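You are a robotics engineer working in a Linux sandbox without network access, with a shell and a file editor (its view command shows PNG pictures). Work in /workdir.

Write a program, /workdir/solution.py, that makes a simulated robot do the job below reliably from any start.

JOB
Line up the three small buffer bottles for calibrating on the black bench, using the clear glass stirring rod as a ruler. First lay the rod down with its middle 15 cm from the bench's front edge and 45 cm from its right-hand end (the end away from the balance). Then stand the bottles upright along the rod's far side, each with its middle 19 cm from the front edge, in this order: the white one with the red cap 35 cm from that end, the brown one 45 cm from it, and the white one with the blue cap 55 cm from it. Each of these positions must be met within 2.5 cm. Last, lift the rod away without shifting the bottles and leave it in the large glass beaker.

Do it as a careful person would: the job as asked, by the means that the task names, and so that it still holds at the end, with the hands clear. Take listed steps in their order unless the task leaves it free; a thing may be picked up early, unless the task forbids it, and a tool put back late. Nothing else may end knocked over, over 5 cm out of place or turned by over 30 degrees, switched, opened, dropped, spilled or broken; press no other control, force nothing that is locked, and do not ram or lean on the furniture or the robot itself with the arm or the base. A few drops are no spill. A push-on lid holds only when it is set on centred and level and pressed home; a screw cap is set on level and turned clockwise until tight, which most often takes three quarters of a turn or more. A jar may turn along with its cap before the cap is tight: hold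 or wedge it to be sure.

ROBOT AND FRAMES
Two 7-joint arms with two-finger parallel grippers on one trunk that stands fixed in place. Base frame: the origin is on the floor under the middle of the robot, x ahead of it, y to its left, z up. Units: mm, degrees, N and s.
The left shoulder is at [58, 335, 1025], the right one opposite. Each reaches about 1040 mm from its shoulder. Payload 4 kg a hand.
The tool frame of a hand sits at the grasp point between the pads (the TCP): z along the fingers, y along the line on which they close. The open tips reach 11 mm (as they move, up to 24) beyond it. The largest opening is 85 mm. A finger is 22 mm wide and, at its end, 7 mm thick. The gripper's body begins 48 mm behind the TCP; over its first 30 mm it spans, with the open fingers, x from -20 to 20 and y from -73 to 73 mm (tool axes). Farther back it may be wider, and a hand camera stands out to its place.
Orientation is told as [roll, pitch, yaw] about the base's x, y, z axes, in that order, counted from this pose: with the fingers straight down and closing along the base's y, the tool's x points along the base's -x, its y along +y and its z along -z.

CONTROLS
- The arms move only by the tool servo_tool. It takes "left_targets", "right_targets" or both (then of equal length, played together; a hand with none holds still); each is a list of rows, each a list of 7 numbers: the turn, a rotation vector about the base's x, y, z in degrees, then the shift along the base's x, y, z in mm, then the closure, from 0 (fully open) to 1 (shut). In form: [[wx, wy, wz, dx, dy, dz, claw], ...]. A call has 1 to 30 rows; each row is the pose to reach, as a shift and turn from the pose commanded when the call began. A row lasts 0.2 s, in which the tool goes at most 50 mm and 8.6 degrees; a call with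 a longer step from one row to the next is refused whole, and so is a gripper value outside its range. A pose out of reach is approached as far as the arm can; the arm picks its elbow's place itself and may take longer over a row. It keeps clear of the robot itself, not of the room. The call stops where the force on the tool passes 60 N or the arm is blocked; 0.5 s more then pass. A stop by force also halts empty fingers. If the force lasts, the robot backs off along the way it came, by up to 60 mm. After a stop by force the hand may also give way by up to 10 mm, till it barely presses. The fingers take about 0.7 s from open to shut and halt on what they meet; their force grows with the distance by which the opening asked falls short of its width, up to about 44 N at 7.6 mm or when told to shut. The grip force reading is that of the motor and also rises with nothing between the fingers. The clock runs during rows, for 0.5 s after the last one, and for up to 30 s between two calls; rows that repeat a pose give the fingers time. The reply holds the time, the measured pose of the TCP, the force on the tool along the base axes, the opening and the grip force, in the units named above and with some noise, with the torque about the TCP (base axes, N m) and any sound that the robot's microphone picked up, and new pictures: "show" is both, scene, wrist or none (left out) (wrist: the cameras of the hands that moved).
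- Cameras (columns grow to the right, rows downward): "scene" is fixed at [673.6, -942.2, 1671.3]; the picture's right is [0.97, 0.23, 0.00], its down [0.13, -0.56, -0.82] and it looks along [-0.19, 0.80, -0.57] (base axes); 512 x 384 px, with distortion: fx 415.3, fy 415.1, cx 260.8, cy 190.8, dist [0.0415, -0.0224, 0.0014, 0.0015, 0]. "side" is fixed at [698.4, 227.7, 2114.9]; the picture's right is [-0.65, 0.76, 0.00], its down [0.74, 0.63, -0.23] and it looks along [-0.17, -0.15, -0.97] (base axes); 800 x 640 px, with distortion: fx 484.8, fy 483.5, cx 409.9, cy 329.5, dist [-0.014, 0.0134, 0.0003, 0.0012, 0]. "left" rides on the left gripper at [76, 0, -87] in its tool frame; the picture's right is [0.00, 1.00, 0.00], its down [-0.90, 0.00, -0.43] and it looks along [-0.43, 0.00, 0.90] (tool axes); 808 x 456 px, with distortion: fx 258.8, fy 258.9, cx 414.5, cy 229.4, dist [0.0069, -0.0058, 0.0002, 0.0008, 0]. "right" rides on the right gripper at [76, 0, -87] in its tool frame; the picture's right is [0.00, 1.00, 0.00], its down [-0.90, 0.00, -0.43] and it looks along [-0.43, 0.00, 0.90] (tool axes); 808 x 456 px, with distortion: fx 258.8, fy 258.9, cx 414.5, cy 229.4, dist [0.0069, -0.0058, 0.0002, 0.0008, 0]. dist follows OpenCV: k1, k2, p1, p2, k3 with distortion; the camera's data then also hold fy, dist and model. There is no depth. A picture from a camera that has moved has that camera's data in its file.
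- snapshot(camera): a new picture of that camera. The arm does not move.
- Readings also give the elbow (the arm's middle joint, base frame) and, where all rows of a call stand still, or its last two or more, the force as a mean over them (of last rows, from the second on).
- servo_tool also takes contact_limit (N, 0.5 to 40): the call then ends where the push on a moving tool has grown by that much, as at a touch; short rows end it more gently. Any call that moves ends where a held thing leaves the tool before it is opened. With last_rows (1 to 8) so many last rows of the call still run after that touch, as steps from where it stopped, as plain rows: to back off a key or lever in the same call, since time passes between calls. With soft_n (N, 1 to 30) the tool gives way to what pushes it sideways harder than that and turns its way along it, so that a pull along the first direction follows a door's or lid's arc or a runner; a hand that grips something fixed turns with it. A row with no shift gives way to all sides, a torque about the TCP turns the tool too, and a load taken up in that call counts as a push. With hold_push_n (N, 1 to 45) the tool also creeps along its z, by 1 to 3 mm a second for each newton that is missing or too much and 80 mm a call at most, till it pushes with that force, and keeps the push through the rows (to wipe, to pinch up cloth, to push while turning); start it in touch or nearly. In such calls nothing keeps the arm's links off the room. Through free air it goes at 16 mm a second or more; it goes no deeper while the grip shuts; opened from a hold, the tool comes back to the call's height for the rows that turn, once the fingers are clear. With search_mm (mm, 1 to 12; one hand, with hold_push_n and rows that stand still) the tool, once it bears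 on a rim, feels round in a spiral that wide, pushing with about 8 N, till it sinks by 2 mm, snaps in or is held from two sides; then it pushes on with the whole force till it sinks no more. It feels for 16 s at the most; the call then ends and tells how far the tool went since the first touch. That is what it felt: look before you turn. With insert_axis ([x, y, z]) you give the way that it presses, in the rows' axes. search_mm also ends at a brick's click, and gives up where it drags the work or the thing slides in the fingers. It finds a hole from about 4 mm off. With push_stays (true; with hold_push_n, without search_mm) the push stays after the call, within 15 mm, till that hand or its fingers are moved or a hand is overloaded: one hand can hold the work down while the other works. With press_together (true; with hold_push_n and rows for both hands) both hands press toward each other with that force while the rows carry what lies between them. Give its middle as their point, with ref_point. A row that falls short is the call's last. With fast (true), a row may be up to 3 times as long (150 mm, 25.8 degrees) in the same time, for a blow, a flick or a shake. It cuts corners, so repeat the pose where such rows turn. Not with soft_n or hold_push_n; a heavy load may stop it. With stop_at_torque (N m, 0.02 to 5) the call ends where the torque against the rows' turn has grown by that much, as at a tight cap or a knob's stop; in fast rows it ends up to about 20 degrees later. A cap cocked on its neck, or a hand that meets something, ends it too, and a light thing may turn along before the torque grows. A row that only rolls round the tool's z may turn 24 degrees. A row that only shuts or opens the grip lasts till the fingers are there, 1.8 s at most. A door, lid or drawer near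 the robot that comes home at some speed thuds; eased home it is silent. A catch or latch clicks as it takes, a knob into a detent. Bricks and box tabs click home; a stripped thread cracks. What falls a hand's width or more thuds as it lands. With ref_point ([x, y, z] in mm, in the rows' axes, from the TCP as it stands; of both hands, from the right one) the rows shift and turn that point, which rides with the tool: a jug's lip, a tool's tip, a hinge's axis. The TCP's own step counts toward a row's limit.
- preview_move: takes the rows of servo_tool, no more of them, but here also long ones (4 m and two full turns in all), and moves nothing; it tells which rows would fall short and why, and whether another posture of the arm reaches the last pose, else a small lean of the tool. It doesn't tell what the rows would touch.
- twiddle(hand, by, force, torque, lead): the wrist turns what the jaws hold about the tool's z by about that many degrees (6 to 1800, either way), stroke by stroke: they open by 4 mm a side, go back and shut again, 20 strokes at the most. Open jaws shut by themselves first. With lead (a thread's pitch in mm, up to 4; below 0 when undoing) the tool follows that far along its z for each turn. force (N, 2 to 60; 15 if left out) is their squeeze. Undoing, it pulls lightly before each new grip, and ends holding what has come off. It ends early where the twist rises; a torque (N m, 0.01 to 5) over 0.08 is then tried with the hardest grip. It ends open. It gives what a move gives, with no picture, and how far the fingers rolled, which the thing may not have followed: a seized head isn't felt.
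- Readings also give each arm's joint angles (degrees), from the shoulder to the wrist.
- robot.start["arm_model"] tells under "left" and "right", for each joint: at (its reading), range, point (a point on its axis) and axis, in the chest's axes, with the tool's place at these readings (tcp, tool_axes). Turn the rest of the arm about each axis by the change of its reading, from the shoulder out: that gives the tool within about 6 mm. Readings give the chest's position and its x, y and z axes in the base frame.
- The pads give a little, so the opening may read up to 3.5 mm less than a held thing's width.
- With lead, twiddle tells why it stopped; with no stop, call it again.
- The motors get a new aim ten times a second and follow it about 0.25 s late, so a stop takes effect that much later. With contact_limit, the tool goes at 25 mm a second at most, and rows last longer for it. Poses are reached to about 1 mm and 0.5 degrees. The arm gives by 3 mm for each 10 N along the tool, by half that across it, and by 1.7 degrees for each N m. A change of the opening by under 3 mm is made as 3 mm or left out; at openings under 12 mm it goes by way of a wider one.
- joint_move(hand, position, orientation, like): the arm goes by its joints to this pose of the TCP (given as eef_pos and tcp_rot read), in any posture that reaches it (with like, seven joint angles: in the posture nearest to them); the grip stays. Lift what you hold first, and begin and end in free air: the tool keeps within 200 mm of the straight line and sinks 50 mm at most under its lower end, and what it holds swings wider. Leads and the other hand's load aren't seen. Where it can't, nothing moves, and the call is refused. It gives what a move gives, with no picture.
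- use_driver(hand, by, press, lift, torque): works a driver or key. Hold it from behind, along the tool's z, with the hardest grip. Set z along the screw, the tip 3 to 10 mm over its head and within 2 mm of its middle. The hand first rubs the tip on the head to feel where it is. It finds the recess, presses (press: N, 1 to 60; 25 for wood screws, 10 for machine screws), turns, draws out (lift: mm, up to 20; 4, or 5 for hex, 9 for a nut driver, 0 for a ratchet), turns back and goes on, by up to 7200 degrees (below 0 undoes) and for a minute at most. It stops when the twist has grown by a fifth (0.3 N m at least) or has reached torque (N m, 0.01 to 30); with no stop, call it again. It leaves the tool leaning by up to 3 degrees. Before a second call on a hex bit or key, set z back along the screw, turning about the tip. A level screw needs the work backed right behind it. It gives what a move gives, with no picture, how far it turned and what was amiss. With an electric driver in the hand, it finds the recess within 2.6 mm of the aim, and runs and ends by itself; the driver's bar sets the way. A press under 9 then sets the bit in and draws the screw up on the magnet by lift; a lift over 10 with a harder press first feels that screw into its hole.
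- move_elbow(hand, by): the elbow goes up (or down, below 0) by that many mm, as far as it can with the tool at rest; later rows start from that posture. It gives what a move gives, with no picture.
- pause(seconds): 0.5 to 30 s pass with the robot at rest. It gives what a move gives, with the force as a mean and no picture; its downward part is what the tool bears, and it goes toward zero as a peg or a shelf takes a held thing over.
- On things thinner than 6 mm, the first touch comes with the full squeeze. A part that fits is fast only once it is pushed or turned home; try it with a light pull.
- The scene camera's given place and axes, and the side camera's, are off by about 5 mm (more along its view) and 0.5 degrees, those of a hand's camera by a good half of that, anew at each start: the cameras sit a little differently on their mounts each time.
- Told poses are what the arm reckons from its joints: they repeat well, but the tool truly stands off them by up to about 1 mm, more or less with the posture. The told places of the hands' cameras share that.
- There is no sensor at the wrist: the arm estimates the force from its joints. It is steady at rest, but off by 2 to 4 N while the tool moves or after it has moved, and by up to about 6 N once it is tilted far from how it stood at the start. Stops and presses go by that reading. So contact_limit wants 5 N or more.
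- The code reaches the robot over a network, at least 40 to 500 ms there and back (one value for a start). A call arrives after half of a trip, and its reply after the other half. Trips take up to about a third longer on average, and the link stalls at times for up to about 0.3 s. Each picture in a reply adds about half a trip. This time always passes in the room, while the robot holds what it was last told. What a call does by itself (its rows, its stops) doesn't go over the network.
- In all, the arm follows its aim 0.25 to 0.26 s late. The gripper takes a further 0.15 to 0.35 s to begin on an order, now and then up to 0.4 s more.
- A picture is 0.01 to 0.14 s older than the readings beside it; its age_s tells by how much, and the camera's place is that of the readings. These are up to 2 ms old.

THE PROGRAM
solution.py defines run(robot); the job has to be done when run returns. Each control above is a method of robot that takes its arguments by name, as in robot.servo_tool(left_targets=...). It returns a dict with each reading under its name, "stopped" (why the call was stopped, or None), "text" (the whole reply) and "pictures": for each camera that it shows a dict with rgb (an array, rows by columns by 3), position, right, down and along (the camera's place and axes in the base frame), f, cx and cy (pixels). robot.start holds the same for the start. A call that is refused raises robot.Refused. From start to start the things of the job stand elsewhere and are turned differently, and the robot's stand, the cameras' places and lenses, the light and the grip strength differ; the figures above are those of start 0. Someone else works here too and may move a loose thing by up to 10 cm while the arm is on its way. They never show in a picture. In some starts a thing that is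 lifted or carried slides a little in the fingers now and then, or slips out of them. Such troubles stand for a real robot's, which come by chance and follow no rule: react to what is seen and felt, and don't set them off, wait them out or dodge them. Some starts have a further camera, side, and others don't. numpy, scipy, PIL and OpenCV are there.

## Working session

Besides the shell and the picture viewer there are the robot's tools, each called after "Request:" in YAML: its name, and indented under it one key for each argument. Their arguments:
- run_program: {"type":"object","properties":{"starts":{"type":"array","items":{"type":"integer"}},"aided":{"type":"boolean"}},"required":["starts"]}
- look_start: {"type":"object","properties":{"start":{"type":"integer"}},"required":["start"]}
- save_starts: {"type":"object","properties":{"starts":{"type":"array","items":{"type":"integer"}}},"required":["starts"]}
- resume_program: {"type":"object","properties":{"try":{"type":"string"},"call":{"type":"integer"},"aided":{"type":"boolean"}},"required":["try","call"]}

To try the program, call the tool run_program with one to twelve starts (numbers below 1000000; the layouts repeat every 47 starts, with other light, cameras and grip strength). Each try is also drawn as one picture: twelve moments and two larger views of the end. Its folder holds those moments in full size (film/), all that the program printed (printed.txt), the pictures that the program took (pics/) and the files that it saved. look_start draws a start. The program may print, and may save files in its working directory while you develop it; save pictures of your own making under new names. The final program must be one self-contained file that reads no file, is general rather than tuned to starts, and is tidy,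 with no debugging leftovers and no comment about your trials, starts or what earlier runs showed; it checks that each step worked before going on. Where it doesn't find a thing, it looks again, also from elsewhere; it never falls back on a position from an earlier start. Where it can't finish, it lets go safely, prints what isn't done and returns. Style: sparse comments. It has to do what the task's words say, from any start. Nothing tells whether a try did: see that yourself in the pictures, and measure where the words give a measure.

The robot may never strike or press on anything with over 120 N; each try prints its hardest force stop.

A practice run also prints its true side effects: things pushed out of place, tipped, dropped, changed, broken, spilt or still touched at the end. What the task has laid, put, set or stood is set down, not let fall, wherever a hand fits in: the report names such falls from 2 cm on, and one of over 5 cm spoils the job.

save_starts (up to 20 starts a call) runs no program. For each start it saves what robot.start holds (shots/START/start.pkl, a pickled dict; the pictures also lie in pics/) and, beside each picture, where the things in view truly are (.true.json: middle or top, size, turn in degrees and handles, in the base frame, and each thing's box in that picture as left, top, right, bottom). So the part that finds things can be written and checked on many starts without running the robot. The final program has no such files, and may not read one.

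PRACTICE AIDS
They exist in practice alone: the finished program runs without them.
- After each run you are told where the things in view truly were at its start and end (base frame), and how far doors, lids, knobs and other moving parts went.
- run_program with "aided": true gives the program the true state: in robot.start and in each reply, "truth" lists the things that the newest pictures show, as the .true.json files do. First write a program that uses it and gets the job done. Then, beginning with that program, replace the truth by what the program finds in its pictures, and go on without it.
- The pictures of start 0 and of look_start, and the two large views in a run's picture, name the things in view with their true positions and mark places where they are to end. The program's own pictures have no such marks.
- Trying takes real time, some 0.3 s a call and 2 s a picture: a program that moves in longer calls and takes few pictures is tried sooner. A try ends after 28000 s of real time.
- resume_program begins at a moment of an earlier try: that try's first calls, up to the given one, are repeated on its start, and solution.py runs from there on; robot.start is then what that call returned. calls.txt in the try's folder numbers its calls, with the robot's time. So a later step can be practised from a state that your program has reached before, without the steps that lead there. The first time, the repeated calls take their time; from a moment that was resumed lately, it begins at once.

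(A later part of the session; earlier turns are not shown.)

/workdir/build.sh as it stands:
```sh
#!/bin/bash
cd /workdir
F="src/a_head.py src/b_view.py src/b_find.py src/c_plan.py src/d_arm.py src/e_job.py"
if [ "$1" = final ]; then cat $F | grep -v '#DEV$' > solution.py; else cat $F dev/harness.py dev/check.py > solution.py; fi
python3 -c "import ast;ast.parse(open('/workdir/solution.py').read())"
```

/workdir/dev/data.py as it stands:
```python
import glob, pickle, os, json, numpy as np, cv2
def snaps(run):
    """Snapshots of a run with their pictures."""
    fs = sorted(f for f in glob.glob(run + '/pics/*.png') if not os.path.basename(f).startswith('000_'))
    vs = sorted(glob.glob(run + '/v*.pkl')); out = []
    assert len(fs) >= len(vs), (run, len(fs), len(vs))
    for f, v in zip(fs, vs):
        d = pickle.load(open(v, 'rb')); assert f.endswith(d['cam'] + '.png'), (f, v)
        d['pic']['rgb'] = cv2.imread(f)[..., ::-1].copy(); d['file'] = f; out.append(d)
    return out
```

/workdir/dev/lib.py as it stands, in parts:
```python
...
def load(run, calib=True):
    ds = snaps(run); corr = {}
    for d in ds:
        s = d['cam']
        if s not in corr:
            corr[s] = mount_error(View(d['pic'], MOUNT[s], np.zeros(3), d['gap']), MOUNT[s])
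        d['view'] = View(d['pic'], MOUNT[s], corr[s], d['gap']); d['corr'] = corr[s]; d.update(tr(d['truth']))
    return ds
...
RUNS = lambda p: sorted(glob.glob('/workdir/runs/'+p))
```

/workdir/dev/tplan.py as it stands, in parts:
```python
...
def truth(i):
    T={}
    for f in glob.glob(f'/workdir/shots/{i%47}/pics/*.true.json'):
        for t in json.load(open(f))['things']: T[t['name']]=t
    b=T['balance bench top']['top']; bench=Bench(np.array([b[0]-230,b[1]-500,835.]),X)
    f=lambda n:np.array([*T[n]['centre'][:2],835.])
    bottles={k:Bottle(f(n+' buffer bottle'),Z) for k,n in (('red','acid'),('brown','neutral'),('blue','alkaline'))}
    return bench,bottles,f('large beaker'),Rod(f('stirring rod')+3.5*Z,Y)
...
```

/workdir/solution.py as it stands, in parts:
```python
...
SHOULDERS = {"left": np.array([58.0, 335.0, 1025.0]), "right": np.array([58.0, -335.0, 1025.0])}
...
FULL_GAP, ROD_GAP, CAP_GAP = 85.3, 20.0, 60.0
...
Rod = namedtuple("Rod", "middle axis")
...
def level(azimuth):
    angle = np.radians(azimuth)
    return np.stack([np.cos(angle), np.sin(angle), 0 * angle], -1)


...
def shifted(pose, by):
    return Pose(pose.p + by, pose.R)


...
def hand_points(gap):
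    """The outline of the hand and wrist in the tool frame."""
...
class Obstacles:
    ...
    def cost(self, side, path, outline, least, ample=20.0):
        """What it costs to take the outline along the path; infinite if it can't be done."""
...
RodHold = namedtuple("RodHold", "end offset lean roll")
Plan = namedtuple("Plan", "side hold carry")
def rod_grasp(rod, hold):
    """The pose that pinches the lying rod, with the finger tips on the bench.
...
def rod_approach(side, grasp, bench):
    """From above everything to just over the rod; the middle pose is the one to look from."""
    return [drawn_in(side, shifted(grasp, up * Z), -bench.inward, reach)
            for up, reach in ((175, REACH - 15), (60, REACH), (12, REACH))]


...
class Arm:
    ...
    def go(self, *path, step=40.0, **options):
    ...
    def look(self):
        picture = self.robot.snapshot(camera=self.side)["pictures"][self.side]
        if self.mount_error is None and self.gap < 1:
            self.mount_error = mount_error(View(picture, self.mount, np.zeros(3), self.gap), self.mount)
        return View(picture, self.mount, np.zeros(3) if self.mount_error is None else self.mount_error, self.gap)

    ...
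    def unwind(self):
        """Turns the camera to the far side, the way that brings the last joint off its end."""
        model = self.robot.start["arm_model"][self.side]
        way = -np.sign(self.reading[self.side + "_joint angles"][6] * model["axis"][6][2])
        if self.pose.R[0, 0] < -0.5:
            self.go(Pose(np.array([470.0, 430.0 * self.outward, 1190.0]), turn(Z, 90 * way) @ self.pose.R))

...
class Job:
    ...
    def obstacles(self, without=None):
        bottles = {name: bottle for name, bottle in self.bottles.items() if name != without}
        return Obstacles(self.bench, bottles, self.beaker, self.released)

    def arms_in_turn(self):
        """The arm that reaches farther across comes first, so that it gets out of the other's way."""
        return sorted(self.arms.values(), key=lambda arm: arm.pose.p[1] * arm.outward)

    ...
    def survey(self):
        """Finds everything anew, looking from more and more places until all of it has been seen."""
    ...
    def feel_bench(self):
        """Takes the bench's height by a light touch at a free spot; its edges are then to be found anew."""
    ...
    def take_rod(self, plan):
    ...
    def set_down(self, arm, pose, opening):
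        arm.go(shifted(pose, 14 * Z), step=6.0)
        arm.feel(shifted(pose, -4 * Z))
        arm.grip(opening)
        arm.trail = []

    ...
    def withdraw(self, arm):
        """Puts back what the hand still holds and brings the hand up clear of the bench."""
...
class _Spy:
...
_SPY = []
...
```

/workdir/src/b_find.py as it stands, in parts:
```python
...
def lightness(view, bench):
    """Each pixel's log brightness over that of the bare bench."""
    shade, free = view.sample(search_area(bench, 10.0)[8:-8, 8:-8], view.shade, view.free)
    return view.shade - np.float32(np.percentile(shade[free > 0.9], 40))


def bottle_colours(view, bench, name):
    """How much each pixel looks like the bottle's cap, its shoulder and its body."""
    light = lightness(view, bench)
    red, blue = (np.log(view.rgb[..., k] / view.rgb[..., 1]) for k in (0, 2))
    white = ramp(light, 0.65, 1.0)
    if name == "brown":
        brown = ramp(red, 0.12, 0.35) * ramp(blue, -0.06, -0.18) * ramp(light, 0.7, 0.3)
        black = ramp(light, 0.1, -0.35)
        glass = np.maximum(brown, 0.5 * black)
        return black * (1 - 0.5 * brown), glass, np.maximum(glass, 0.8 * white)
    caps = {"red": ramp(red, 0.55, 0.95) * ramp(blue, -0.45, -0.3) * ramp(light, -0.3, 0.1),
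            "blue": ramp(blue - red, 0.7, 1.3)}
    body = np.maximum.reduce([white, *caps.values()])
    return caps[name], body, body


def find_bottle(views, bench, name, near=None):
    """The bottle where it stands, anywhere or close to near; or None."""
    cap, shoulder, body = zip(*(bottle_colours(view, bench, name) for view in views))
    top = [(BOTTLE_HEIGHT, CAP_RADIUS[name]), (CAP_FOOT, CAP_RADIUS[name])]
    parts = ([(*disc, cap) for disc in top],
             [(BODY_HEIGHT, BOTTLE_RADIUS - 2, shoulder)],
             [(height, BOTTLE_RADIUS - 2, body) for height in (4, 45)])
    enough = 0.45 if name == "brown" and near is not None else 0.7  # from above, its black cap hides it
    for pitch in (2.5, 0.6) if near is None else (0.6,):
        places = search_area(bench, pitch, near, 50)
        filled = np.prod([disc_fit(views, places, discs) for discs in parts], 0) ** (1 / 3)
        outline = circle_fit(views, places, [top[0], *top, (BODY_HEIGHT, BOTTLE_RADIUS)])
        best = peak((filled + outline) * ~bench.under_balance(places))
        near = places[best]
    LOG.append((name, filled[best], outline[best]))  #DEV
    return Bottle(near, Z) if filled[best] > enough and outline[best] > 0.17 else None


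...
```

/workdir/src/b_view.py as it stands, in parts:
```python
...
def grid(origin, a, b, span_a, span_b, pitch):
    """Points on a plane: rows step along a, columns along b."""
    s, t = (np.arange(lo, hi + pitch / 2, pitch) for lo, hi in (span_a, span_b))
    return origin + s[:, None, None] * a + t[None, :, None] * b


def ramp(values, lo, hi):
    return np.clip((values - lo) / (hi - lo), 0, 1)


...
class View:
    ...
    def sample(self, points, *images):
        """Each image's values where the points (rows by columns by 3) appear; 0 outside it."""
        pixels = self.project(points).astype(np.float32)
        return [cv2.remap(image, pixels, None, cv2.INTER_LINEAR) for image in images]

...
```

View /workdir/view/a1.png

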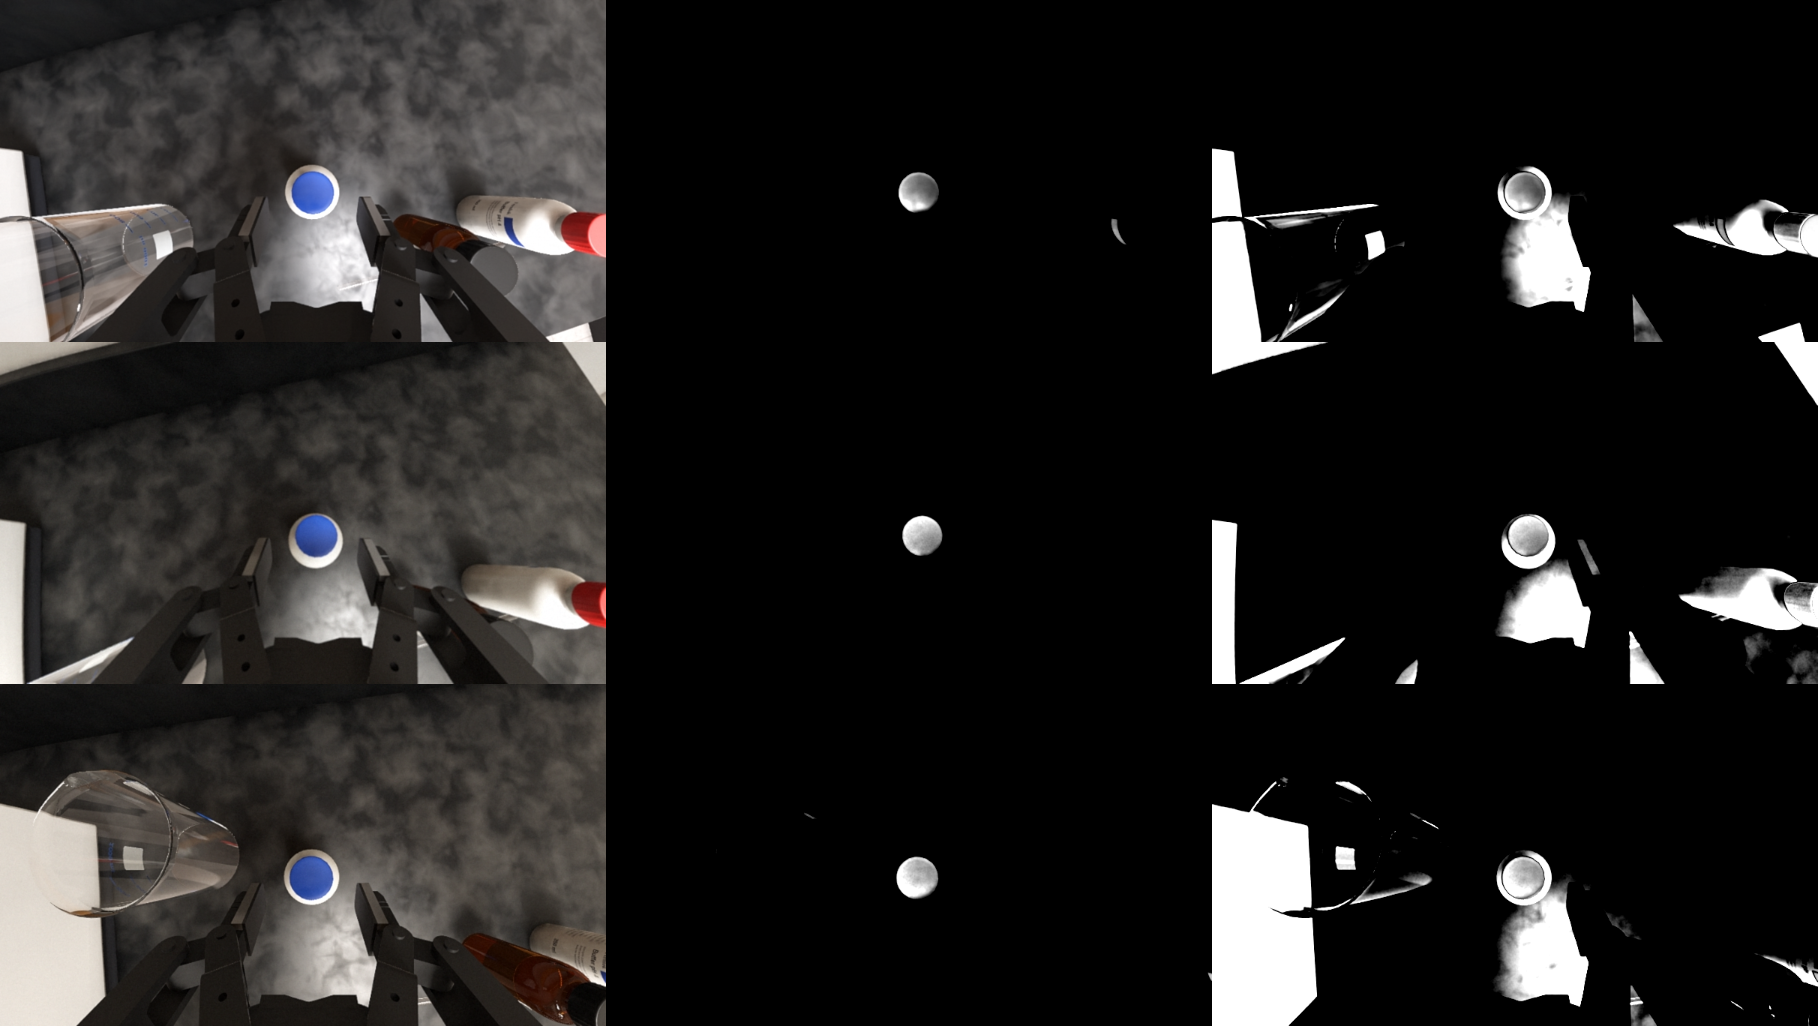

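```bash
cd /workdir; cat > /tmp/a2.py <<'E'
import sys; sys.path.insert(0,'/workdir/dev')
from lib import *
from multiprocessing import Pool
def f(r):
    ds=load(r); out=[]; seen=set()
    for d in ds:
        v=d['view']; b=d['bench']
        red, blue = (np.log(v.rgb[..., k] / v.rgb[..., 1]) for k in (0, 2)); l=lightness(v,b)
        for n,bo in d['bottles'].items():
            if bo.foot is None: continue
            p=grid(bo.foot+133*Z,X,Y,(-8,8),(-8,8),2)
            a,c,e,fr=v.sample(p,red,blue,l,v.free)
            if fr.min()>0.9: out.append((r[-2:],d['n'],n,'watch_bottle' in d['who'],np.median(a),np.median(c),np.median(e)))
    return out
if __name__=='__main__':
    res=sum(Pool(6).map(f,RUNS('013_*')),[])
    for n in ('red','brown','blue'):
        for w in (False,True):
            a=np.array([x[4:] for x in res if x[2]==n and x[3]==w])
            np.set_printoptions(precision=2)
            print(n,w,len(a)); 
            for lab,c in zip(('red','blue','light','b-r'),(a[:,0],a[:,1],a[:,2],a[:,1]-a[:,0])): print('   ',lab,np.percentile(c,[0,1,5,50,95,99,100]))
E
python3 /tmp/a2.py; nproc; grep -v snap runs/013_start65/log.txt | sed -n 20,75p | cut -c1-230
```

```text
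red False 297
    red [1.14 1.16 1.2  1.38 1.61 1.67 1.68]
    blue [-0.14 -0.13 -0.12 -0.07 -0.05 -0.03 -0.03]
    light [0.28 0.86 0.91 1.01 1.07 1.08 1.08]
    b-r [-1.8  -1.79 -1.73 -1.46 -1.25 -1.23 -1.2 ]
red True 92
    red [0.38 0.38 0.38 1.29 1.63 1.66 1.68]
    blue [-0.18 -0.17 -0.14 -0.07  0.04  0.04  0.04]
    light [0.12 0.14 0.24 0.93 1.16 1.29 1.47]
    b-r [-1.83 -1.81 -1.76 -1.36 -0.35 -0.35 -0.34]
brown False 294
    red [-0.04 -0.02 -0.    0.05  0.08  0.09  0.09]
    blue [-0.06 -0.05 -0.04 -0.02  0.02  0.04  0.04]
    light [-0.47 -0.46 -0.44 -0.38 -0.3  -0.28 -0.26]
    b-r [-0.14 -0.13 -0.12 -0.08  0.03  0.06  0.07]
brown True 170
    red [-0.01 -0.01 -0.01  0.02  0.1   0.17  0.19]
    blue [-0.14 -0.13 -0.08 -0.01  0.01  0.02  0.02]
    light [-1.23 -1.1  -0.94 -0.01  0.27  0.28  0.28]
    b-r [-0.33 -0.3  -0.17 -0.03  0.02  0.02  0.03]
blue False 298
    red [-1.2  -1.2  -1.19 -1.08 -0.93 -0.81 -0.3 ]
    blue [0.72 0.73 0.77 0.85 0.92 0.93 0.94]
    light [0.04 0.94 1.01 1.08 1.16 1.2  1.23]
    b-r [1.06 1.57 1.76 1.93 2.05 2.07 2.1 ]
blue True 249
    red [-1.11 -1.09 -1.   -0.53 -0.35 -0.33 -0.33]
    blue [0.39 0.49 0.64 0.76 0.91 0.92 0.94]
    light [0.03 0.05 0.09 0.67 1.11 1.17 1.2 ]
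    b-r [1.01 1.01 1.03 1.28 1.86 1.95 2.  ]
2
      # red 2 err [-1.7 -1.3] 1.0 | red/0.95/0.44
      # brown 2 err [-2.3 -3. ] 1.0 | brown/0.82/0.26
      # blue 2 err [7.5 1. ] 1.0 | blue/0.95/0.41
      # beaker 2 err [ 5.9 -0.2] | beaker/0.27/0.20
      # rod 2 err [ 1.9 -0.6] 89.8 | rod/0.12
17 44.3 l ['hover', 'park'] [390.4, 539.2, 1200.9] [-0.1, 36.1, 179.8] F [2.1, 0.6, -0.8] gap 0.0 q [86, 11, 154, 97, -38, 79, 70]  []
18 48.0 r ['take_rod', 'lay_rod'] [743.4, -276.1, 1036.2] [8.4, 0.0, -90.1] F [-0.9, 0.5, 1.6] gap 20.0 q [2, 53, -11, 27, 10, 93, 83]  []
19 49.7 r ['take_rod', 'lay_rod'] [802.3, -274.5, 920.5] [7.8, -0.2, -90.1] F [-1.1, -0.3, -1.0] gap 20.0 q [4, 69, -10, 11, 10, 92, 84]  []
      # rod 1 err [ 0.4 -0.1] 88.8 | rod/0.11
21 51.4 r ['take_rod', 'lay_rod'] [803.7, -275.4, 920.4] [8.0, 0.0, -91.4] F [-0.4, -0.8, -1.5] gap 20.0 q [4, 69, -10, 12, 10, 91, 83]  []
      ~ rod [817.0, -200.0, 838.0] -> [858.0, -137.0, 839.0] 90.0 171 [835.0, 842.0]
22 54.3 r ['take_rod', 'lay_rod'] [812.1, -276.0, 871.9] [8.0, 0.0, -91.5] F [-1.0, 0.6, -0.5] gap 20.0 q [3, 71, -10, 16, 10, 85, 83]  []
      # rod 1 err [-2.4 -4.8] 91.2 | rod/0.06
      # SETBACK the rod is not where it was | 
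24 55.7 r ['grip', 'withdraw'] [812.0, -276.0, 872.0] [8.0, 0.0, -91.5] F [-0.8, 0.1, -0.8] gap 20.0 q [3, 71, -10, 16, 10, 85, 83]  []
25 57.4 r ['withdraw'] [802.0, -275.5, 926.1] [8.0, 0.0, -91.4] F [0.8, 0.4, -0.9] gap 20.0 q [4, 69, -10, 11, 10, 92, 83]  []
26 59.9 r ['withdraw'] [759.3, -275.8, 1034.7] [8.0, 0.0, -91.4] F [0.4, -0.5, -0.4] gap 20.0 q [4, 59, -10, 12, 10, 100, 83]  []
27 63.5 r ['hover', 'survey'] [579.8, -230.7, 1190.7] [-0.1, 36.4, 179.8] F [-0.3, 0.0, 0.1] gap 0.0 q [15, 5, -1, 86, 12, 55, -20]  []
28 67.2 l ['hover', 'survey'] [579.2, 230.9, 1189.3] [-0.1, 36.1, 179.8] F [0.6, 0.6, -1.7] gap 0.0 q [79, 33, 109, 88, -48, 70, 27]  []
      # red 2 err [-1.7 -1.3] 1.0 | red/0.95/0.44
      # brown 2 err [-2.3 -3. ] 1.0 | brown/0.83/0.28
      # blue 2 err [6.3 1. ] 1.0 | blue/0.96/0.41
      # beaker 2 err [ 5.9 -0.2] | beaker/0.26/0.20
      # rod 2 err [ 1.9 -1.1] 89.5 | rod/0.10
31 74.0 l ['hover', 'park'] [390.2, 539.1, 1200.1] [0.3, 36.0, -179.5] F [2.8, -0.1, -1.8] gap 0.0 q [87, 10, 154, 97, -38, 79, 70]  []
32 76.5 r ['stand_bottle', '<genexpr>'] [803.8, -231.7, 1042.7] [0.0, 37.8, -172.0] F [-0.2, 0.6, -2.0] gap 60.1 q [5, 37, -4, 66, 4, 39, -2]  []
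      # red 1 err [-0.7 -1.5] 1.0 | red/0.98/0.45
34 78.9 r ['stand_bottle', '<genexpr>'] [880.6, -220.8, 1004.8] [0.0, 37.6, -172.0] F [0.4, -0.5, 0.0] gap 60.1 q [6, 51, -4, 46, 4, 45, -1]  []
      # red 1 err [ 0.9 -1.1] 1.0 | red/0.97/0.57
36 81.9 r ['stand_bottle', '<genexpr>'] [898.5, -218.0, 968.1] [0.3, 38.3, -171.9] F [-0.4, -0.8, -1.2] gap 60.1 q [6, 55, -3, 45, 4, 42, -1]  []
      # red 1 err [ 1.5 -1.1] 1.0 | red/0.95/0.48
38 83.7 r ['grip', 'stand_bottle'] [898.3, -218.0, 968.2] [0.3, 38.3, -171.9] F [-0.3, -0.5, -1.0] gap 34.3 q [6, 55, -3, 45, 4, 42, -1]  []
      ~ red [906.0, -217.0, 900.0] -> [906.0, -216.0, 925.0] 153.0 1 [859.0, 990.0]
39 85.4 r ['stand_bottle', '<genexpr>'] [898.1, -218.6, 993.1] [-0.3, 38.0, -172.3] F [-0.4, -1.5, -2.8] gap 34.3 q [6, 55, -4, 41, 3, 46, -1]  []
      ~ red [906.0, -216.0, 925.0] -> [776.0, -46.0, 925.0] 152.0 1 [860.0, 990.0]
40 88.5 r ['stand_bottle', '<genexpr>'] [768.6, -48.1, 993.5] [0.0, 37.7, -173.0] F [0.2, -1.0, -2.4] gap 34.3 q [30, 42, 8, 66, 10, 36, -25]  []
      ~ red [776.0, -46.0, 925.0] -> [776.0, -47.0, 912.0] 152.0 1 [847.0, 977.0]
41 89.7 r ['set_down', 'stand_bottle'] [768.1, -48.7, 980.5] [0.1, 38.4, -172.9] F [-0.4, 0.7, -1.9] gap 34.3 q [31, 42, 9, 68, 10, 33, -26]  []
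      ~ red [776.0, -47.0, 912.0] -> [777.0, -47.0, 900.0] 151.0 1 [835.0, 965.0]
42 92.8 r ['feel', 'set_down'] [768.7, -48.6, 968.3] [0.0, 38.4, -173.4] F [0.8, -0.3, 1.8] gap 34.3 q [32, 43, 10, 69, 11, 32, -27]  []
43 94.9 r ['grip', 'set_down'] [769.2, -48.4, 968.3] [0.2, 38.2, -173.3] F [0.2, -0.4, -0.8] gap 60.3 q [31, 44, 10, 69, 10, 32, -27]  []
44 96.3 r ['stand_bottle', '<genexpr>'] [749.8, -50.9, 1001.6] [-0.2, 37.7, -173.5] F [-0.2, -0.8, -1.4] gap 60.3 q [32, 39, 9, 70, 10, 36, -26]  []
45 98.5 r ['stand_bottle', '<genexpr>'] [674.6, -59.6, 1043.3] [-0.2, 37.9, -173.4] F [0.8, -0.3, -1.2] gap 60.3 q [38, 28, 12, 83, 13, 35, -31]  []
46 100.7 r ['hover', 'survey'] [579.4, -230.4, 1190.3] [0.1, 36.4, -179.5] F [0.3, 0.2, -0.6] gap 0.0 q [28, 5, 13, 86, 10, 54, -18]  []
47 104.4 l ['hover', 'survey'] [579.4, 230.2, 1190.0] [-0.1, 35.9, 179.8] F [1.6, 1.2, -0.8] gap 0.0 q [79, 32, 108, 87, -46, 69, 26]  []
      # red 2 err [ 0.5 -3.1] 1.0 | red/0.94/0.48
      # brown 2 err [-2.3 -3. ] 1.0 | brown/0.83/0.26
      # blue 2 err [7.5 1. ] 1.0 | blue/0.95/0.41
      # beaker 2 err [ 5.9 -0.2] | beaker/0.26/0.20
      # rod 2 err [ 1.9 -3.1] 89.8 | rod/0.09
50 111.2 l ['hover', 'park'] [391.4, 539.8, 1200.3] [-0.1, 35.9, 179.8] F [2.0, 0.4, -0.2] gap 0.0 q [85, 10, 153, 97, -38, 79, 70]  []
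51 113.8 r ['stand_bottle', '<genexpr>'] [818.4, -77.9, 1041.2] [0.1, 45.5, -178.5] F [-0.2, -1.5, -0.4] gap 60.1 q [31, 43, 14, 61, 11, 34, -30]  []
      # brown 1 err [-0.7 -0.8] 1.0 | brown/0.80/0.31
53 116.2 r ['stand_bottle', '<genexpr>'] [893.0, -75.6, 1001.5] [0.0, 46.4, -178.3] F [-0.6, -1.1, -0.2] gap 60.1 q [26, 56, 12, 44, 9, 38, -26]  []
      # brown 1 err [-0.3 -1. ] 1.0 | brown/0.70/0.31
55 119.2 r ['stand_bottle', '<genexpr>'] [914.8, -74.1, 967.6] [-0.1, 45.9, -178.4] F [-0.8, -0.7, -1.0] gap 60.1 q [24, 61, 11, 37, 8, 39, -26]  []
```

```bash
cd /workdir; ls runs/013_start65 runs/013_start65/film; cat runs/013_start65/printed.txt | head -30; grep '~' runs/013_start65/log.txt; grep -h '~ rod' runs/013_start62/log.txt | head -5;  ls runs/ | head -50
```

```text
runs/013_start65:
calls.txt
film
film.png
log.txt
pics
printed.txt
solution.py
v001.pkl
v002.pkl
v003.pkl
v004.pkl
v005.pkl
v006.pkl
v007.pkl
v008.pkl
v009.pkl
v010.pkl
v011.pkl
v012.pkl
v013.pkl
v014.pkl
v015.pkl
v016.pkl
v017.pkl
v018.pkl
v019.pkl
v020.pkl
v021.pkl
v022.pkl
v023.pkl
v024.pkl
v025.pkl
v026.pkl
v027.pkl
v028.pkl
v029.pkl
v030.pkl
v031.pkl
v032.pkl
v033.pkl
v034.pkl
v035.pkl
v036.pkl
v037.pkl
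v038.pkl
v039.pkl
v040.pkl
v041.pkl
v042.pkl
v043.pkl
v044.pkl
v045.pkl
v046.pkl
v047.pkl
v048.pkl
v049.pkl
v050.pkl
v051.pkl
v052.pkl
v053.pkl
v054.pkl
v055.pkl
v056.pkl
v057.pkl
v058.pkl
v059.pkl
v060.pkl
v061.pkl
v062.pkl
v063.pkl
v064.pkl
v065.pkl
v066.pkl
v067.pkl
v068.pkl
v069.pkl
v070.pkl
v071.pkl

runs/013_start65/film:
00_0s.png
01_29s.png
02_50s.png
03_79s.png
04_104s.png
05_126s.png
06_160s.png
07_189s.png
08_240s.png
09_300s.png
10_353s.png
11_428s.png
Trying again: the rod is not where it was
Trying again: the blue bottle is not where it was
Trying again: the blue bottle is not where it was
Trying again: the blue bottle is not where it was
Trying again: the blue bottle is not where it was
Trying again: the blue bottle is not where it was
Trying again: the blue bottle is not where it was
Trying again: the blue bottle is not where it was
Trying again: the blue bottle is not where it was
Trying again: the blue bottle is not where it was
Trying again: the blue bottle is not where it was
Trying again: the blue bottle is not where it was
Trying again: the blue bottle is not where it was
Not done: laying the rod down as a ruler
Not done: standing the blue bottle in its place
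Not done: leaving the rod in the beaker
      ~ rod [817.0, -200.0, 838.0] -> [858.0, -137.0, 839.0] 90.0 171 [835.0, 842.0]
      ~ red [906.0, -217.0, 900.0] -> [906.0, -216.0, 925.0] 153.0 1 [859.0, 990.0]
      ~ red [906.0, -216.0, 925.0] -> [776.0, -46.0, 925.0] 152.0 1 [860.0, 990.0]
      ~ red [776.0, -46.0, 925.0] -> [776.0, -47.0, 912.0] 152.0 1 [847.0, 977.0]
      ~ red [776.0, -47.0, 912.0] -> [777.0, -47.0, 900.0] 151.0 1 [835.0, 965.0]
      ~ brown [923.0, -73.0, 900.0] -> [921.0, -77.0, 924.0] -63.0 0 [859.0, 988.0]
      ~ brown [921.0, -77.0, 924.0] -> [777.0, 52.0, 925.0] -66.0 0 [860.0, 990.0]
      ~ brown [777.0, 52.0, 925.0] -> [777.0, 53.0, 913.0] -66.0 0 [848.0, 978.0]
      ~ brown [777.0, 53.0, 913.0] -> [777.0, 52.0, 900.0] -66.0 0 [835.0, 965.0]
      ~ rod [802.0, -228.0, 838.0] -> [796.0, -229.0, 860.0] 90.0 3 [857.0, 864.0]
      ~ rod [796.0, -229.0, 860.0] -> [677.0, -228.0, 864.0] 90.0 9 [860.0, 868.0]
      ~ rod [677.0, -228.0, 864.0] -> [677.0, -2.0, 864.0] 90.0 9 [859.0, 869.0]
      ~ rod [677.0, -2.0, 864.0] -> [677.0, -2.0, 853.0] 90.0 9 [849.0, 857.0]
      ~ rod [677.0, -2.0, 853.0] -> [677.0, -2.0, 838.0] 90.0 9 [835.0, 842.0]
004_start0
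005_start0
006_start0
007_start0
008_start0
009_start0
010_start0
010_start13
011_start1
011_start13
011_start2
011_start3
011_start4
011_start5
011_start6
011_start7
012_start47
012_start48
012_start49
012_start50
012_start51
012_start52
012_start53
012_start54
012_start55
012_start56
012_start57
012_start58
013_start59
013_start60
013_start61
013_start62
013_start63
013_start64
013_start65
013_start66
013_start67
013_start68
013_start69
013_start70
```

```bash
cd /workdir; grep -n -B8 -A6 'SETBACK' runs/013_start62/log.txt | cut -c1-220; for s in 67 69; do echo ==== $s; grep -n -B7 -A14 'SETBACK.*left the\|SETBACK.*held' runs/013_start$s/log.txt | cut -c1-330; done
```

```text
166-105 227.5 l ['take_rod', 'stow_rod'] [664.8, -50.2, 919.3] [-3.0, 0.0, 90.7] F [0.2, -0.3, 0.4] gap 20.0 q [33, 68, -1, 14, 3, 96, 57]  []
167-106 snap 25 left ['watch_rod', 'take_rod']
168-      # rod 1 err [0.2 1.8] 90.0 | rod/0.11
169-107 229.1 l ['take_rod', 'stow_rod'] [664.7, -48.5, 919.2] [-3.0, 0.0, 89.9] F [-0.3, 0.7, 0.6] gap 20.0 q [32, 67, -1, 15, 3, 95, 57]  []
170-      ~ rod [676.0, -2.0, 838.0] -> [664.0, 59.0, 839.0] 90.0 72 [834.0, 843.0]
171-108 232.1 l ['take_rod', 'stow_rod'] [674.1, -49.2, 872.0] [-3.0, 0.0, 89.9] F [0.8, 0.3, 0.5] gap 20.0 q [32, 69, -1, 19, 3, 89, 58]  []
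172-109 snap 26 left ['watch_rod', 'take_rod']
173-      # rod 1 err None | rod/0.01
174:      # SETBACK the rod is not where it was | 
175-110 233.8 l ['grip', 'withdraw'] [674.1, -49.4, 872.0] [-3.0, 0.0, 89.9] F [0.7, 0.3, 0.1] gap 20.0 q [32, 69, -1, 19, 3, 89, 58]  []
176-111 235.7 l ['withdraw'] [662.0, -49.5, 926.0] [-3.1, 0.0, 89.8] F [0.9, -0.6, 0.2] gap 20.0 q [33, 67, -1, 15, 3, 95, 57]  []
177-112 238.3 l ['withdraw'] [611.8, -49.2, 1034.2] [-3.0, 0.0, 89.9] F [0.9, 0.8, -1.7] gap 20.0 q [35, 58, -2, 15, 3, 105, 55]  []
178-113 242.1 l ['hover', 'survey'] [579.5, 230.5, 1190.2] [0.3, 36.1, -179.7] F [0.2, 1.5, -1.4] gap 0.0 q [29, 5, 15, 86, 9, 55, -18]  []
179-114 245.1 r ['hover', 'survey'] [579.7, -229.7, 1189.2] [0.3, 36.1, -179.8] F [-0.9, 1.4, -1.6] gap 0.0 q [28, 5, 13, 86, 10, 55, -19]  []
180-115 snap 27 left ['survey']
==== 67
105-66 snap 17 right ['watch_bottle', 'stand_bottle']
106-      # brown 1 err [ 0.6 -0.2] 1.0 | brown/0.61/0.33
107-67 137.6 r ['grip', 'stand_bottle'] [854.3, -52.4, 968.0] [0.2, 38.3, -160.5] F [-1.2, 0.2, 1.5] gap 40.0 q [22, 54, 6, 47, -8, 41, 4]  []
108-      ~ brown [860.0, -50.0, 900.0] -> [863.0, -53.0, 923.0] 0.0 0 [858.0, 988.0]
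109-68 139.3 r ['stand_bottle', '<genexpr>'] [858.2, -54.9, 991.5] [0.2, 38.0, -160.6] F [-1.5, -0.7, -4.9] gap 40.0 q [21, 54, 7, 42, -8, 46, 4]  []
110-      ~ brown [863.0, -53.0, 923.0] -> [820.0, -20.0, 900.0] -7.0 0 [835.0, 964.0]
111-69 141.6 r ['stand_bottle', '<genexpr>'] [777.1, 6.3, 993.4] [-0.3, 37.8, -163.3] F [0.6, 1.1, -0.8] gap 0.0 q [34, 46, 14, 60, -6, 38, -7] stopped in row 6 (right hand): the held thing left the tool; the commanded pose is now the measured one []
112:      # SETBACK stopped in row 6 (right hand): the held thing left the tool; the commanded pose is now the measured one | 
113-70 142.8 r ['grip', 'withdraw'] [777.0, 6.2, 993.2] [-0.3, 37.7, -163.3] F [0.3, 1.2, -1.0] gap 14.8 q [34, 46, 14, 60, -6, 38, -7]  []
114-71 143.8 r ['withdraw'] [777.2, 6.1, 1006.9] [-0.3, 37.7, -163.3] F [-0.9, 0.6, -0.5] gap 14.8 q [34, 45, 14, 58, -6, 40, -7]  []
115-72 145.2 r ['withdraw'] [777.1, 6.4, 1035.4] [-0.3, 37.8, -163.3] F [-2.3, 0.2, -1.2] gap 14.8 q [34, 44, 14, 54, -6, 44, -7]  []
116-73 148.6 r ['hover', 'survey'] [580.4, -229.0, 1189.3] [-0.2, 36.1, -179.8] F [-2.4, 0.4, -0.6] gap 0.0 q [38, 5, 24, 86, 8, 54, -17]  []
117-74 151.7 l ['hover', 'survey'] [580.1, 229.4, 1189.3] [-0.1, 36.0, -179.7] F [0.2, -0.4, 1.5] gap 0.0 q [39, 5, 25, 86, 8, 55, -17]  []
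118-75 snap 18 left ['survey']
119-76 snap 19 right ['survey']
120-      # red 2 err [ 1.8 -0.2] 1.0 | red/0.92/0.41
121-      # brown 2 err [ 4.1 -2.1] 1.0 | brown/0.86/0.37
122-      # blue 2 err [ 5.4 -1.7] 1.0 | blue/0.95/0.50
123-      # beaker 2 err [4.2 0.5] | beaker/0.36/0.16
124-      # rod 2 err [ 2.1 -1.5] 89.8 | rod/0.16
125-77 158.0 l ['hover', 'park'] [390.0, 540.6, 1200.5] [0.2, 36.2, 179.7] F [0.4, -0.6, 1.0] gap 0.0 q [36, -28, 55, 97, 10, 64, 21]  []
126-78 161.1 r ['stand_bottle', '<genexpr>'] [729.2, -61.9, 1043.0] [0.1, 38.1, -158.1] F [0.3, 0.5, -1.3] gap 59.7 q [28, 33, 11, 74, -12, 36, 8]  []
--
133-83 snap 22 right ['watch_bottle', 'stand_bottle']
134-      # brown 1 err [ 1.9 -0. ] 1.0 | brown/0.59/0.34
135-84 169.1 r ['grip', 'stand_bottle'] [815.5, -22.3, 967.5] [0.1, 38.0, -157.6] F [-0.9, 0.7, 0.8] gap 39.6 q [26, 50, 10, 56, -12, 37, 8]  []
136-      ~ brown [820.0, -20.0, 900.0] -> [823.0, -22.0, 925.0] -6.0 0 [860.0, 990.0]
137-85 170.8 r ['stand_bottle', '<genexpr>'] [818.2, -24.2, 992.8] [0.1, 38.0, -157.6] F [-1.3, 1.4, -3.7] gap 39.6 q [26, 49, 10, 52, -12, 41, 7]  []
138-      ~ brown [823.0, -22.0, 925.0] -> [794.0, 1.0, 900.0] -5.0 1 [835.0, 965.0]
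139-86 172.8 r ['stand_bottle', '<genexpr>'] [750.2, 25.1, 992.3] [-0.1, 38.2, -163.0] F [-1.9, 1.0, 0.3] gap 0.0 q [39, 44, 19, 65, -8, 36, -8] stopped in row 6 (right hand): the held thing left the tool; the commanded pose is now the measured one []
140:      # SETBACK stopped in row 6 (right hand): the held thing left the tool; the commanded pose is now the measured one | 
141-87 174.1 r ['grip', 'withdraw'] [750.5, 25.0, 992.3] [-0.2, 38.2, -163.1] F [-1.9, 1.4, 0.0] gap 14.8 q [39, 44, 18, 64, -8, 36, -8]  []
142-88 175.0 r ['withdraw'] [750.2, 25.3, 1005.7] [-0.1, 38.1, -163.1] F [-0.2, 0.9, -1.3] gap 14.8 q [39, 43, 19, 63, -8, 38, -8]  []
143-89 177.0 r ['withdraw'] [750.6, 25.4, 1034.1] [-0.2, 38.1, -163.1] F [-1.9, 1.0, -1.0] gap 14.8 q [39, 42, 19, 60, -8, 42, -8]  []
144-90 179.9 r ['hover', 'survey'] [579.2, -230.0, 1190.7] [-0.2, 36.3, -179.6] F [-0.5, 0.0, -0.5] gap 0.0 q [42, 5, 29, 86, 7, 54, -16]  []
145-91 183.6 l ['hover', 'survey'] [579.3, 230.5, 1190.2] [0.0, 35.9, 179.9] F [-0.6, -0.2, 0.7] gap 0.0 q [38, 5, 25, 86, 8, 55, -17]  []
146-92 snap 23 left ['survey']
147-93 snap 24 right ['survey']
148-      # red 2 err [ 1.2 -0.2] 1.0 | red/0.93/0.40
149-      # brown 2 err [ 3.7 -2.9] 1.0 | brown/0.84/0.37
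150-      # blue 2 err [ 5.4 -1.7] 1.0 | blue/0.95/0.49
151-      # beaker 2 err [ 4.1 -4. ] | beaker/0.39/0.17
152-      # rod 2 err [ 2.1 -1.5] 89.5 | rod/0.17
153-94 189.8 l ['hover', 'park'] [390.6, 540.2, 1199.7] [0.1, 36.0, 179.9] F [-1.0, -0.7, 0.4] gap 0.0 q [36, -27, 55, 98, 9, 64, 21]  []
154-95 193.1 r ['stand_bottle', '<genexpr>'] [706.2, -43.8, 1043.6] [0.2, 30.0, -156.0] F [0.4, 1.1, -0.3] gap 60.0 q [32, 36, 17, 66, -14, 50, 9]  []
==== 69
198-      # rod 1 err [-3.   0.1] 90.0 | rod/0.08
199-      ~ rod [676.0, 3.0, 838.0] -> [673.0, 3.0, 838.0] 89.0 1 [835.0, 842.0]
200-126 282.6 l ['grip', 'take_rod'] [671.3, -45.9, 859.7] [-2.6, 0.0, 89.1] F [-2.3, 0.0, 3.6] gap 6.8 q [33, 68, 4, 24, -2, 86, 60]  []
201-      ~ rod [673.0, 3.0, 838.0] -> [672.0, 4.0, 857.0] 90.0 1 [853.0, 860.0]
202-127 284.5 l ['stow_rod', '<genexpr>'] [670.9, -44.4, 877.7] [-3.1, 0.1, 90.1] F [1.4, 0.9, 0.8] gap 6.8 q [33, 67, 4, 23, -2, 87, 59]  []
203-      ~ rod [672.0, 4.0, 857.0] -> [649.0, -10.0, 839.0] 89.0 6 [835.0, 842.0]
204-128 286.4 l ['stow_rod', '<genexpr>'] [635.9, -45.8, 941.9] [-3.3, -0.1, 89.5] F [-0.8, 0.6, 2.1] gap 0.0 q [35, 58, 4, 30, -1, 88, 58] stopped in row 5 (left hand): the held thing left the tool; the commanded pose is now the measured one []
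205:      # SETBACK stopped in row 5 (left hand): the held thing left the tool; the commanded pose is now the measured one | 
206-129 288.0 l ['grip', 'withdraw'] [635.6, -45.6, 942.1] [-3.2, -0.2, 89.5] F [-1.1, 0.0, 1.6] gap 14.8 q [35, 58, 4, 30, -2, 89, 58]  []
207-130 289.8 l ['withdraw'] [635.9, -45.8, 973.5] [-3.3, -0.1, 89.5] F [-1.1, -2.0, 0.8] gap 14.8 q [35, 59, 4, 23, -2, 95, 58]  []
208-131 291.9 l ['withdraw'] [614.2, -45.8, 1034.8] [-3.2, -0.1, 89.5] F [0.2, -0.4, 1.2] gap 14.8 q [35, 58, 4, 15, -1, 105, 57]  []
209-132 296.6 l ['hover', 'survey'] [580.5, 230.3, 1189.0] [-0.4, 35.9, 179.7] F [0.1, -3.4, 2.0] gap 0.0 q [35, 5, 21, 86, 8, 55, -17]  []
210-133 300.5 r ['hover', 'survey'] [579.4, -230.8, 1190.3] [0.0, 35.7, 179.9] F [-1.1, -0.3, -1.3] gap 0.0 q [12, 5, -5, 85, 12, 56, -20]  []
211-134 snap 33 left ['survey']
212-135 snap 34 right ['survey']
213-      # red 2 err [0.6 3.3] 1.0 | red/0.91/0.39
214-      # brown 2 err [ 2.7 -2.4] 1.0 | brown/0.80/0.22
215-      # blue 2 err [-2.1  3.6] 1.0 | blue/0.88/0.39
216-      # beaker 2 err [ 2.5 -0.4] | beaker/0.29/0.15
217-      # rod 2 err [ 1.  -1.8] 89.0 | rod/0.15
218-136 308.5 r ['hover', 'park'] [391.3, -539.4, 1199.1] [0.2, 36.1, -179.9] F [0.5, 0.2, -1.2] gap 0.0 q [-4, -12, 39, 98, -18, 66, 48]  []
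219-137 312.6 l ['take_rod', 'stow_rod'] [648.6, 58.2, 1036.8] [5.8, 0.1, -90.6] F [-0.1, 0.4, -0.7] gap 20.0 q [35, 48, 29, 38, -19, 92, -107]  []
```

```bash
cd /workdir; python3 - <<'E'
import re
s=open('src/b_find.py').read()
s=s.replace('"blue": ramp(blue - red, 0.7, 1.3)}','"blue": ramp(blue - red, 0.55, 1.0)}')
s=s.replace('''    enough = 0.45 if name == "brown" and near is not None else 0.7  # from above, its black cap hides it
''','''    enough = 0.7 if near is None else 0.45  # close up, the cap shines and hides the rest
''')
open('src/b_find.py','w').write(s)
E
for r in runs/013*; do grep -h '# red 1 ' $r/log.txt; done | awk '{print $NF}' | sort | uniq -c | sort -k2 | head -5;  for r in runs/013*; do grep -h '# brown 1 ' $r/log.txt; done | awk '{print $NF}' | sort | uniq -c | sort -k2 | head -8; grep -h '~ \(red\|brown\|blue\)' runs/01[013]*/log.txt | awk '{print $(NF-2)}' | sort -n | uniq -c; grep -h '~ beaker' runs/01[013]*/log.txt
```

```text
      1 red/0.87/0.45
      1 red/0.88/0.47
      1 red/0.90/0.50
      1 red/0.91/0.42
      1 red/0.91/0.44
      1 brown/0.58/0.36
      1 brown/0.59/0.34
      1 brown/0.60/0.33
      1 brown/0.60/0.41
      1 brown/0.61/0.33
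      1 brown/0.62/0.34
      1 brown/0.62/0.35
      1 brown/0.62/0.37
    133 0
     91 1
      1 2
```

```bash
cd /workdir; cat > dev/exp_roll.py <<'E'

def run(robot):
    spy=_Spy(robot); _SPY.append(spy)
    job=Job(spy)
    for a in job.arms.values(): a.unwind()
    job.survey(); job.feel_bench(); job.survey()
    for roll in (20,23,26,29,32):
        T=spy.truth['rod']; job.rod=Rod(np.array(T['centre'],float)*(1,1,0)+(job.bench.height+3.5)*Z,level(T['yaw']))
        room=job.obstacles(); best=None
        for side,end,off in product(SHOULDERS,(1,-1),(0,)):
            h=RodHold(end,off,0,roll); g=rod_grasp(job.rod,h)
            c=room.cost(side,[*rod_approach(side,g,job.bench),g],hand_points(ROD_GAP),4.0)
            if c<np.inf and (best is None or c<best[0]): best=c,side,h
        if best is None: print(roll,'no plan',T['centre']); continue
        try:
            arm,g=job.take_rod(Plan(best[1],best[2],None))
            a=spy.truth['rod']['centre']; gap=arm.gap
            arm.go(shifted(g,15*Z),step=6.0); arm.look(); b=spy.truth['rod']
            arm.go(shifted(g,15*Z-15*X),step=15.); arm.look(); c=spy.truth['rod']
            print(roll,best[1],T['centre'],a,round(gap,1),b['centre'],b['foot_top_z'],c['centre'],c['foot_top_z'],arm.gap)
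            job.set_down(arm,shifted(g,-15*X),ROD_GAP)
        except Setback as e: print(roll,e,spy.truth['rod']['centre'])
        for arm in job.arms_in_turn(): job.withdraw(arm)
        job.survey()
E
./build.sh; cat dev/exp_roll.py >> solution.py
```

```text
(no output)
```

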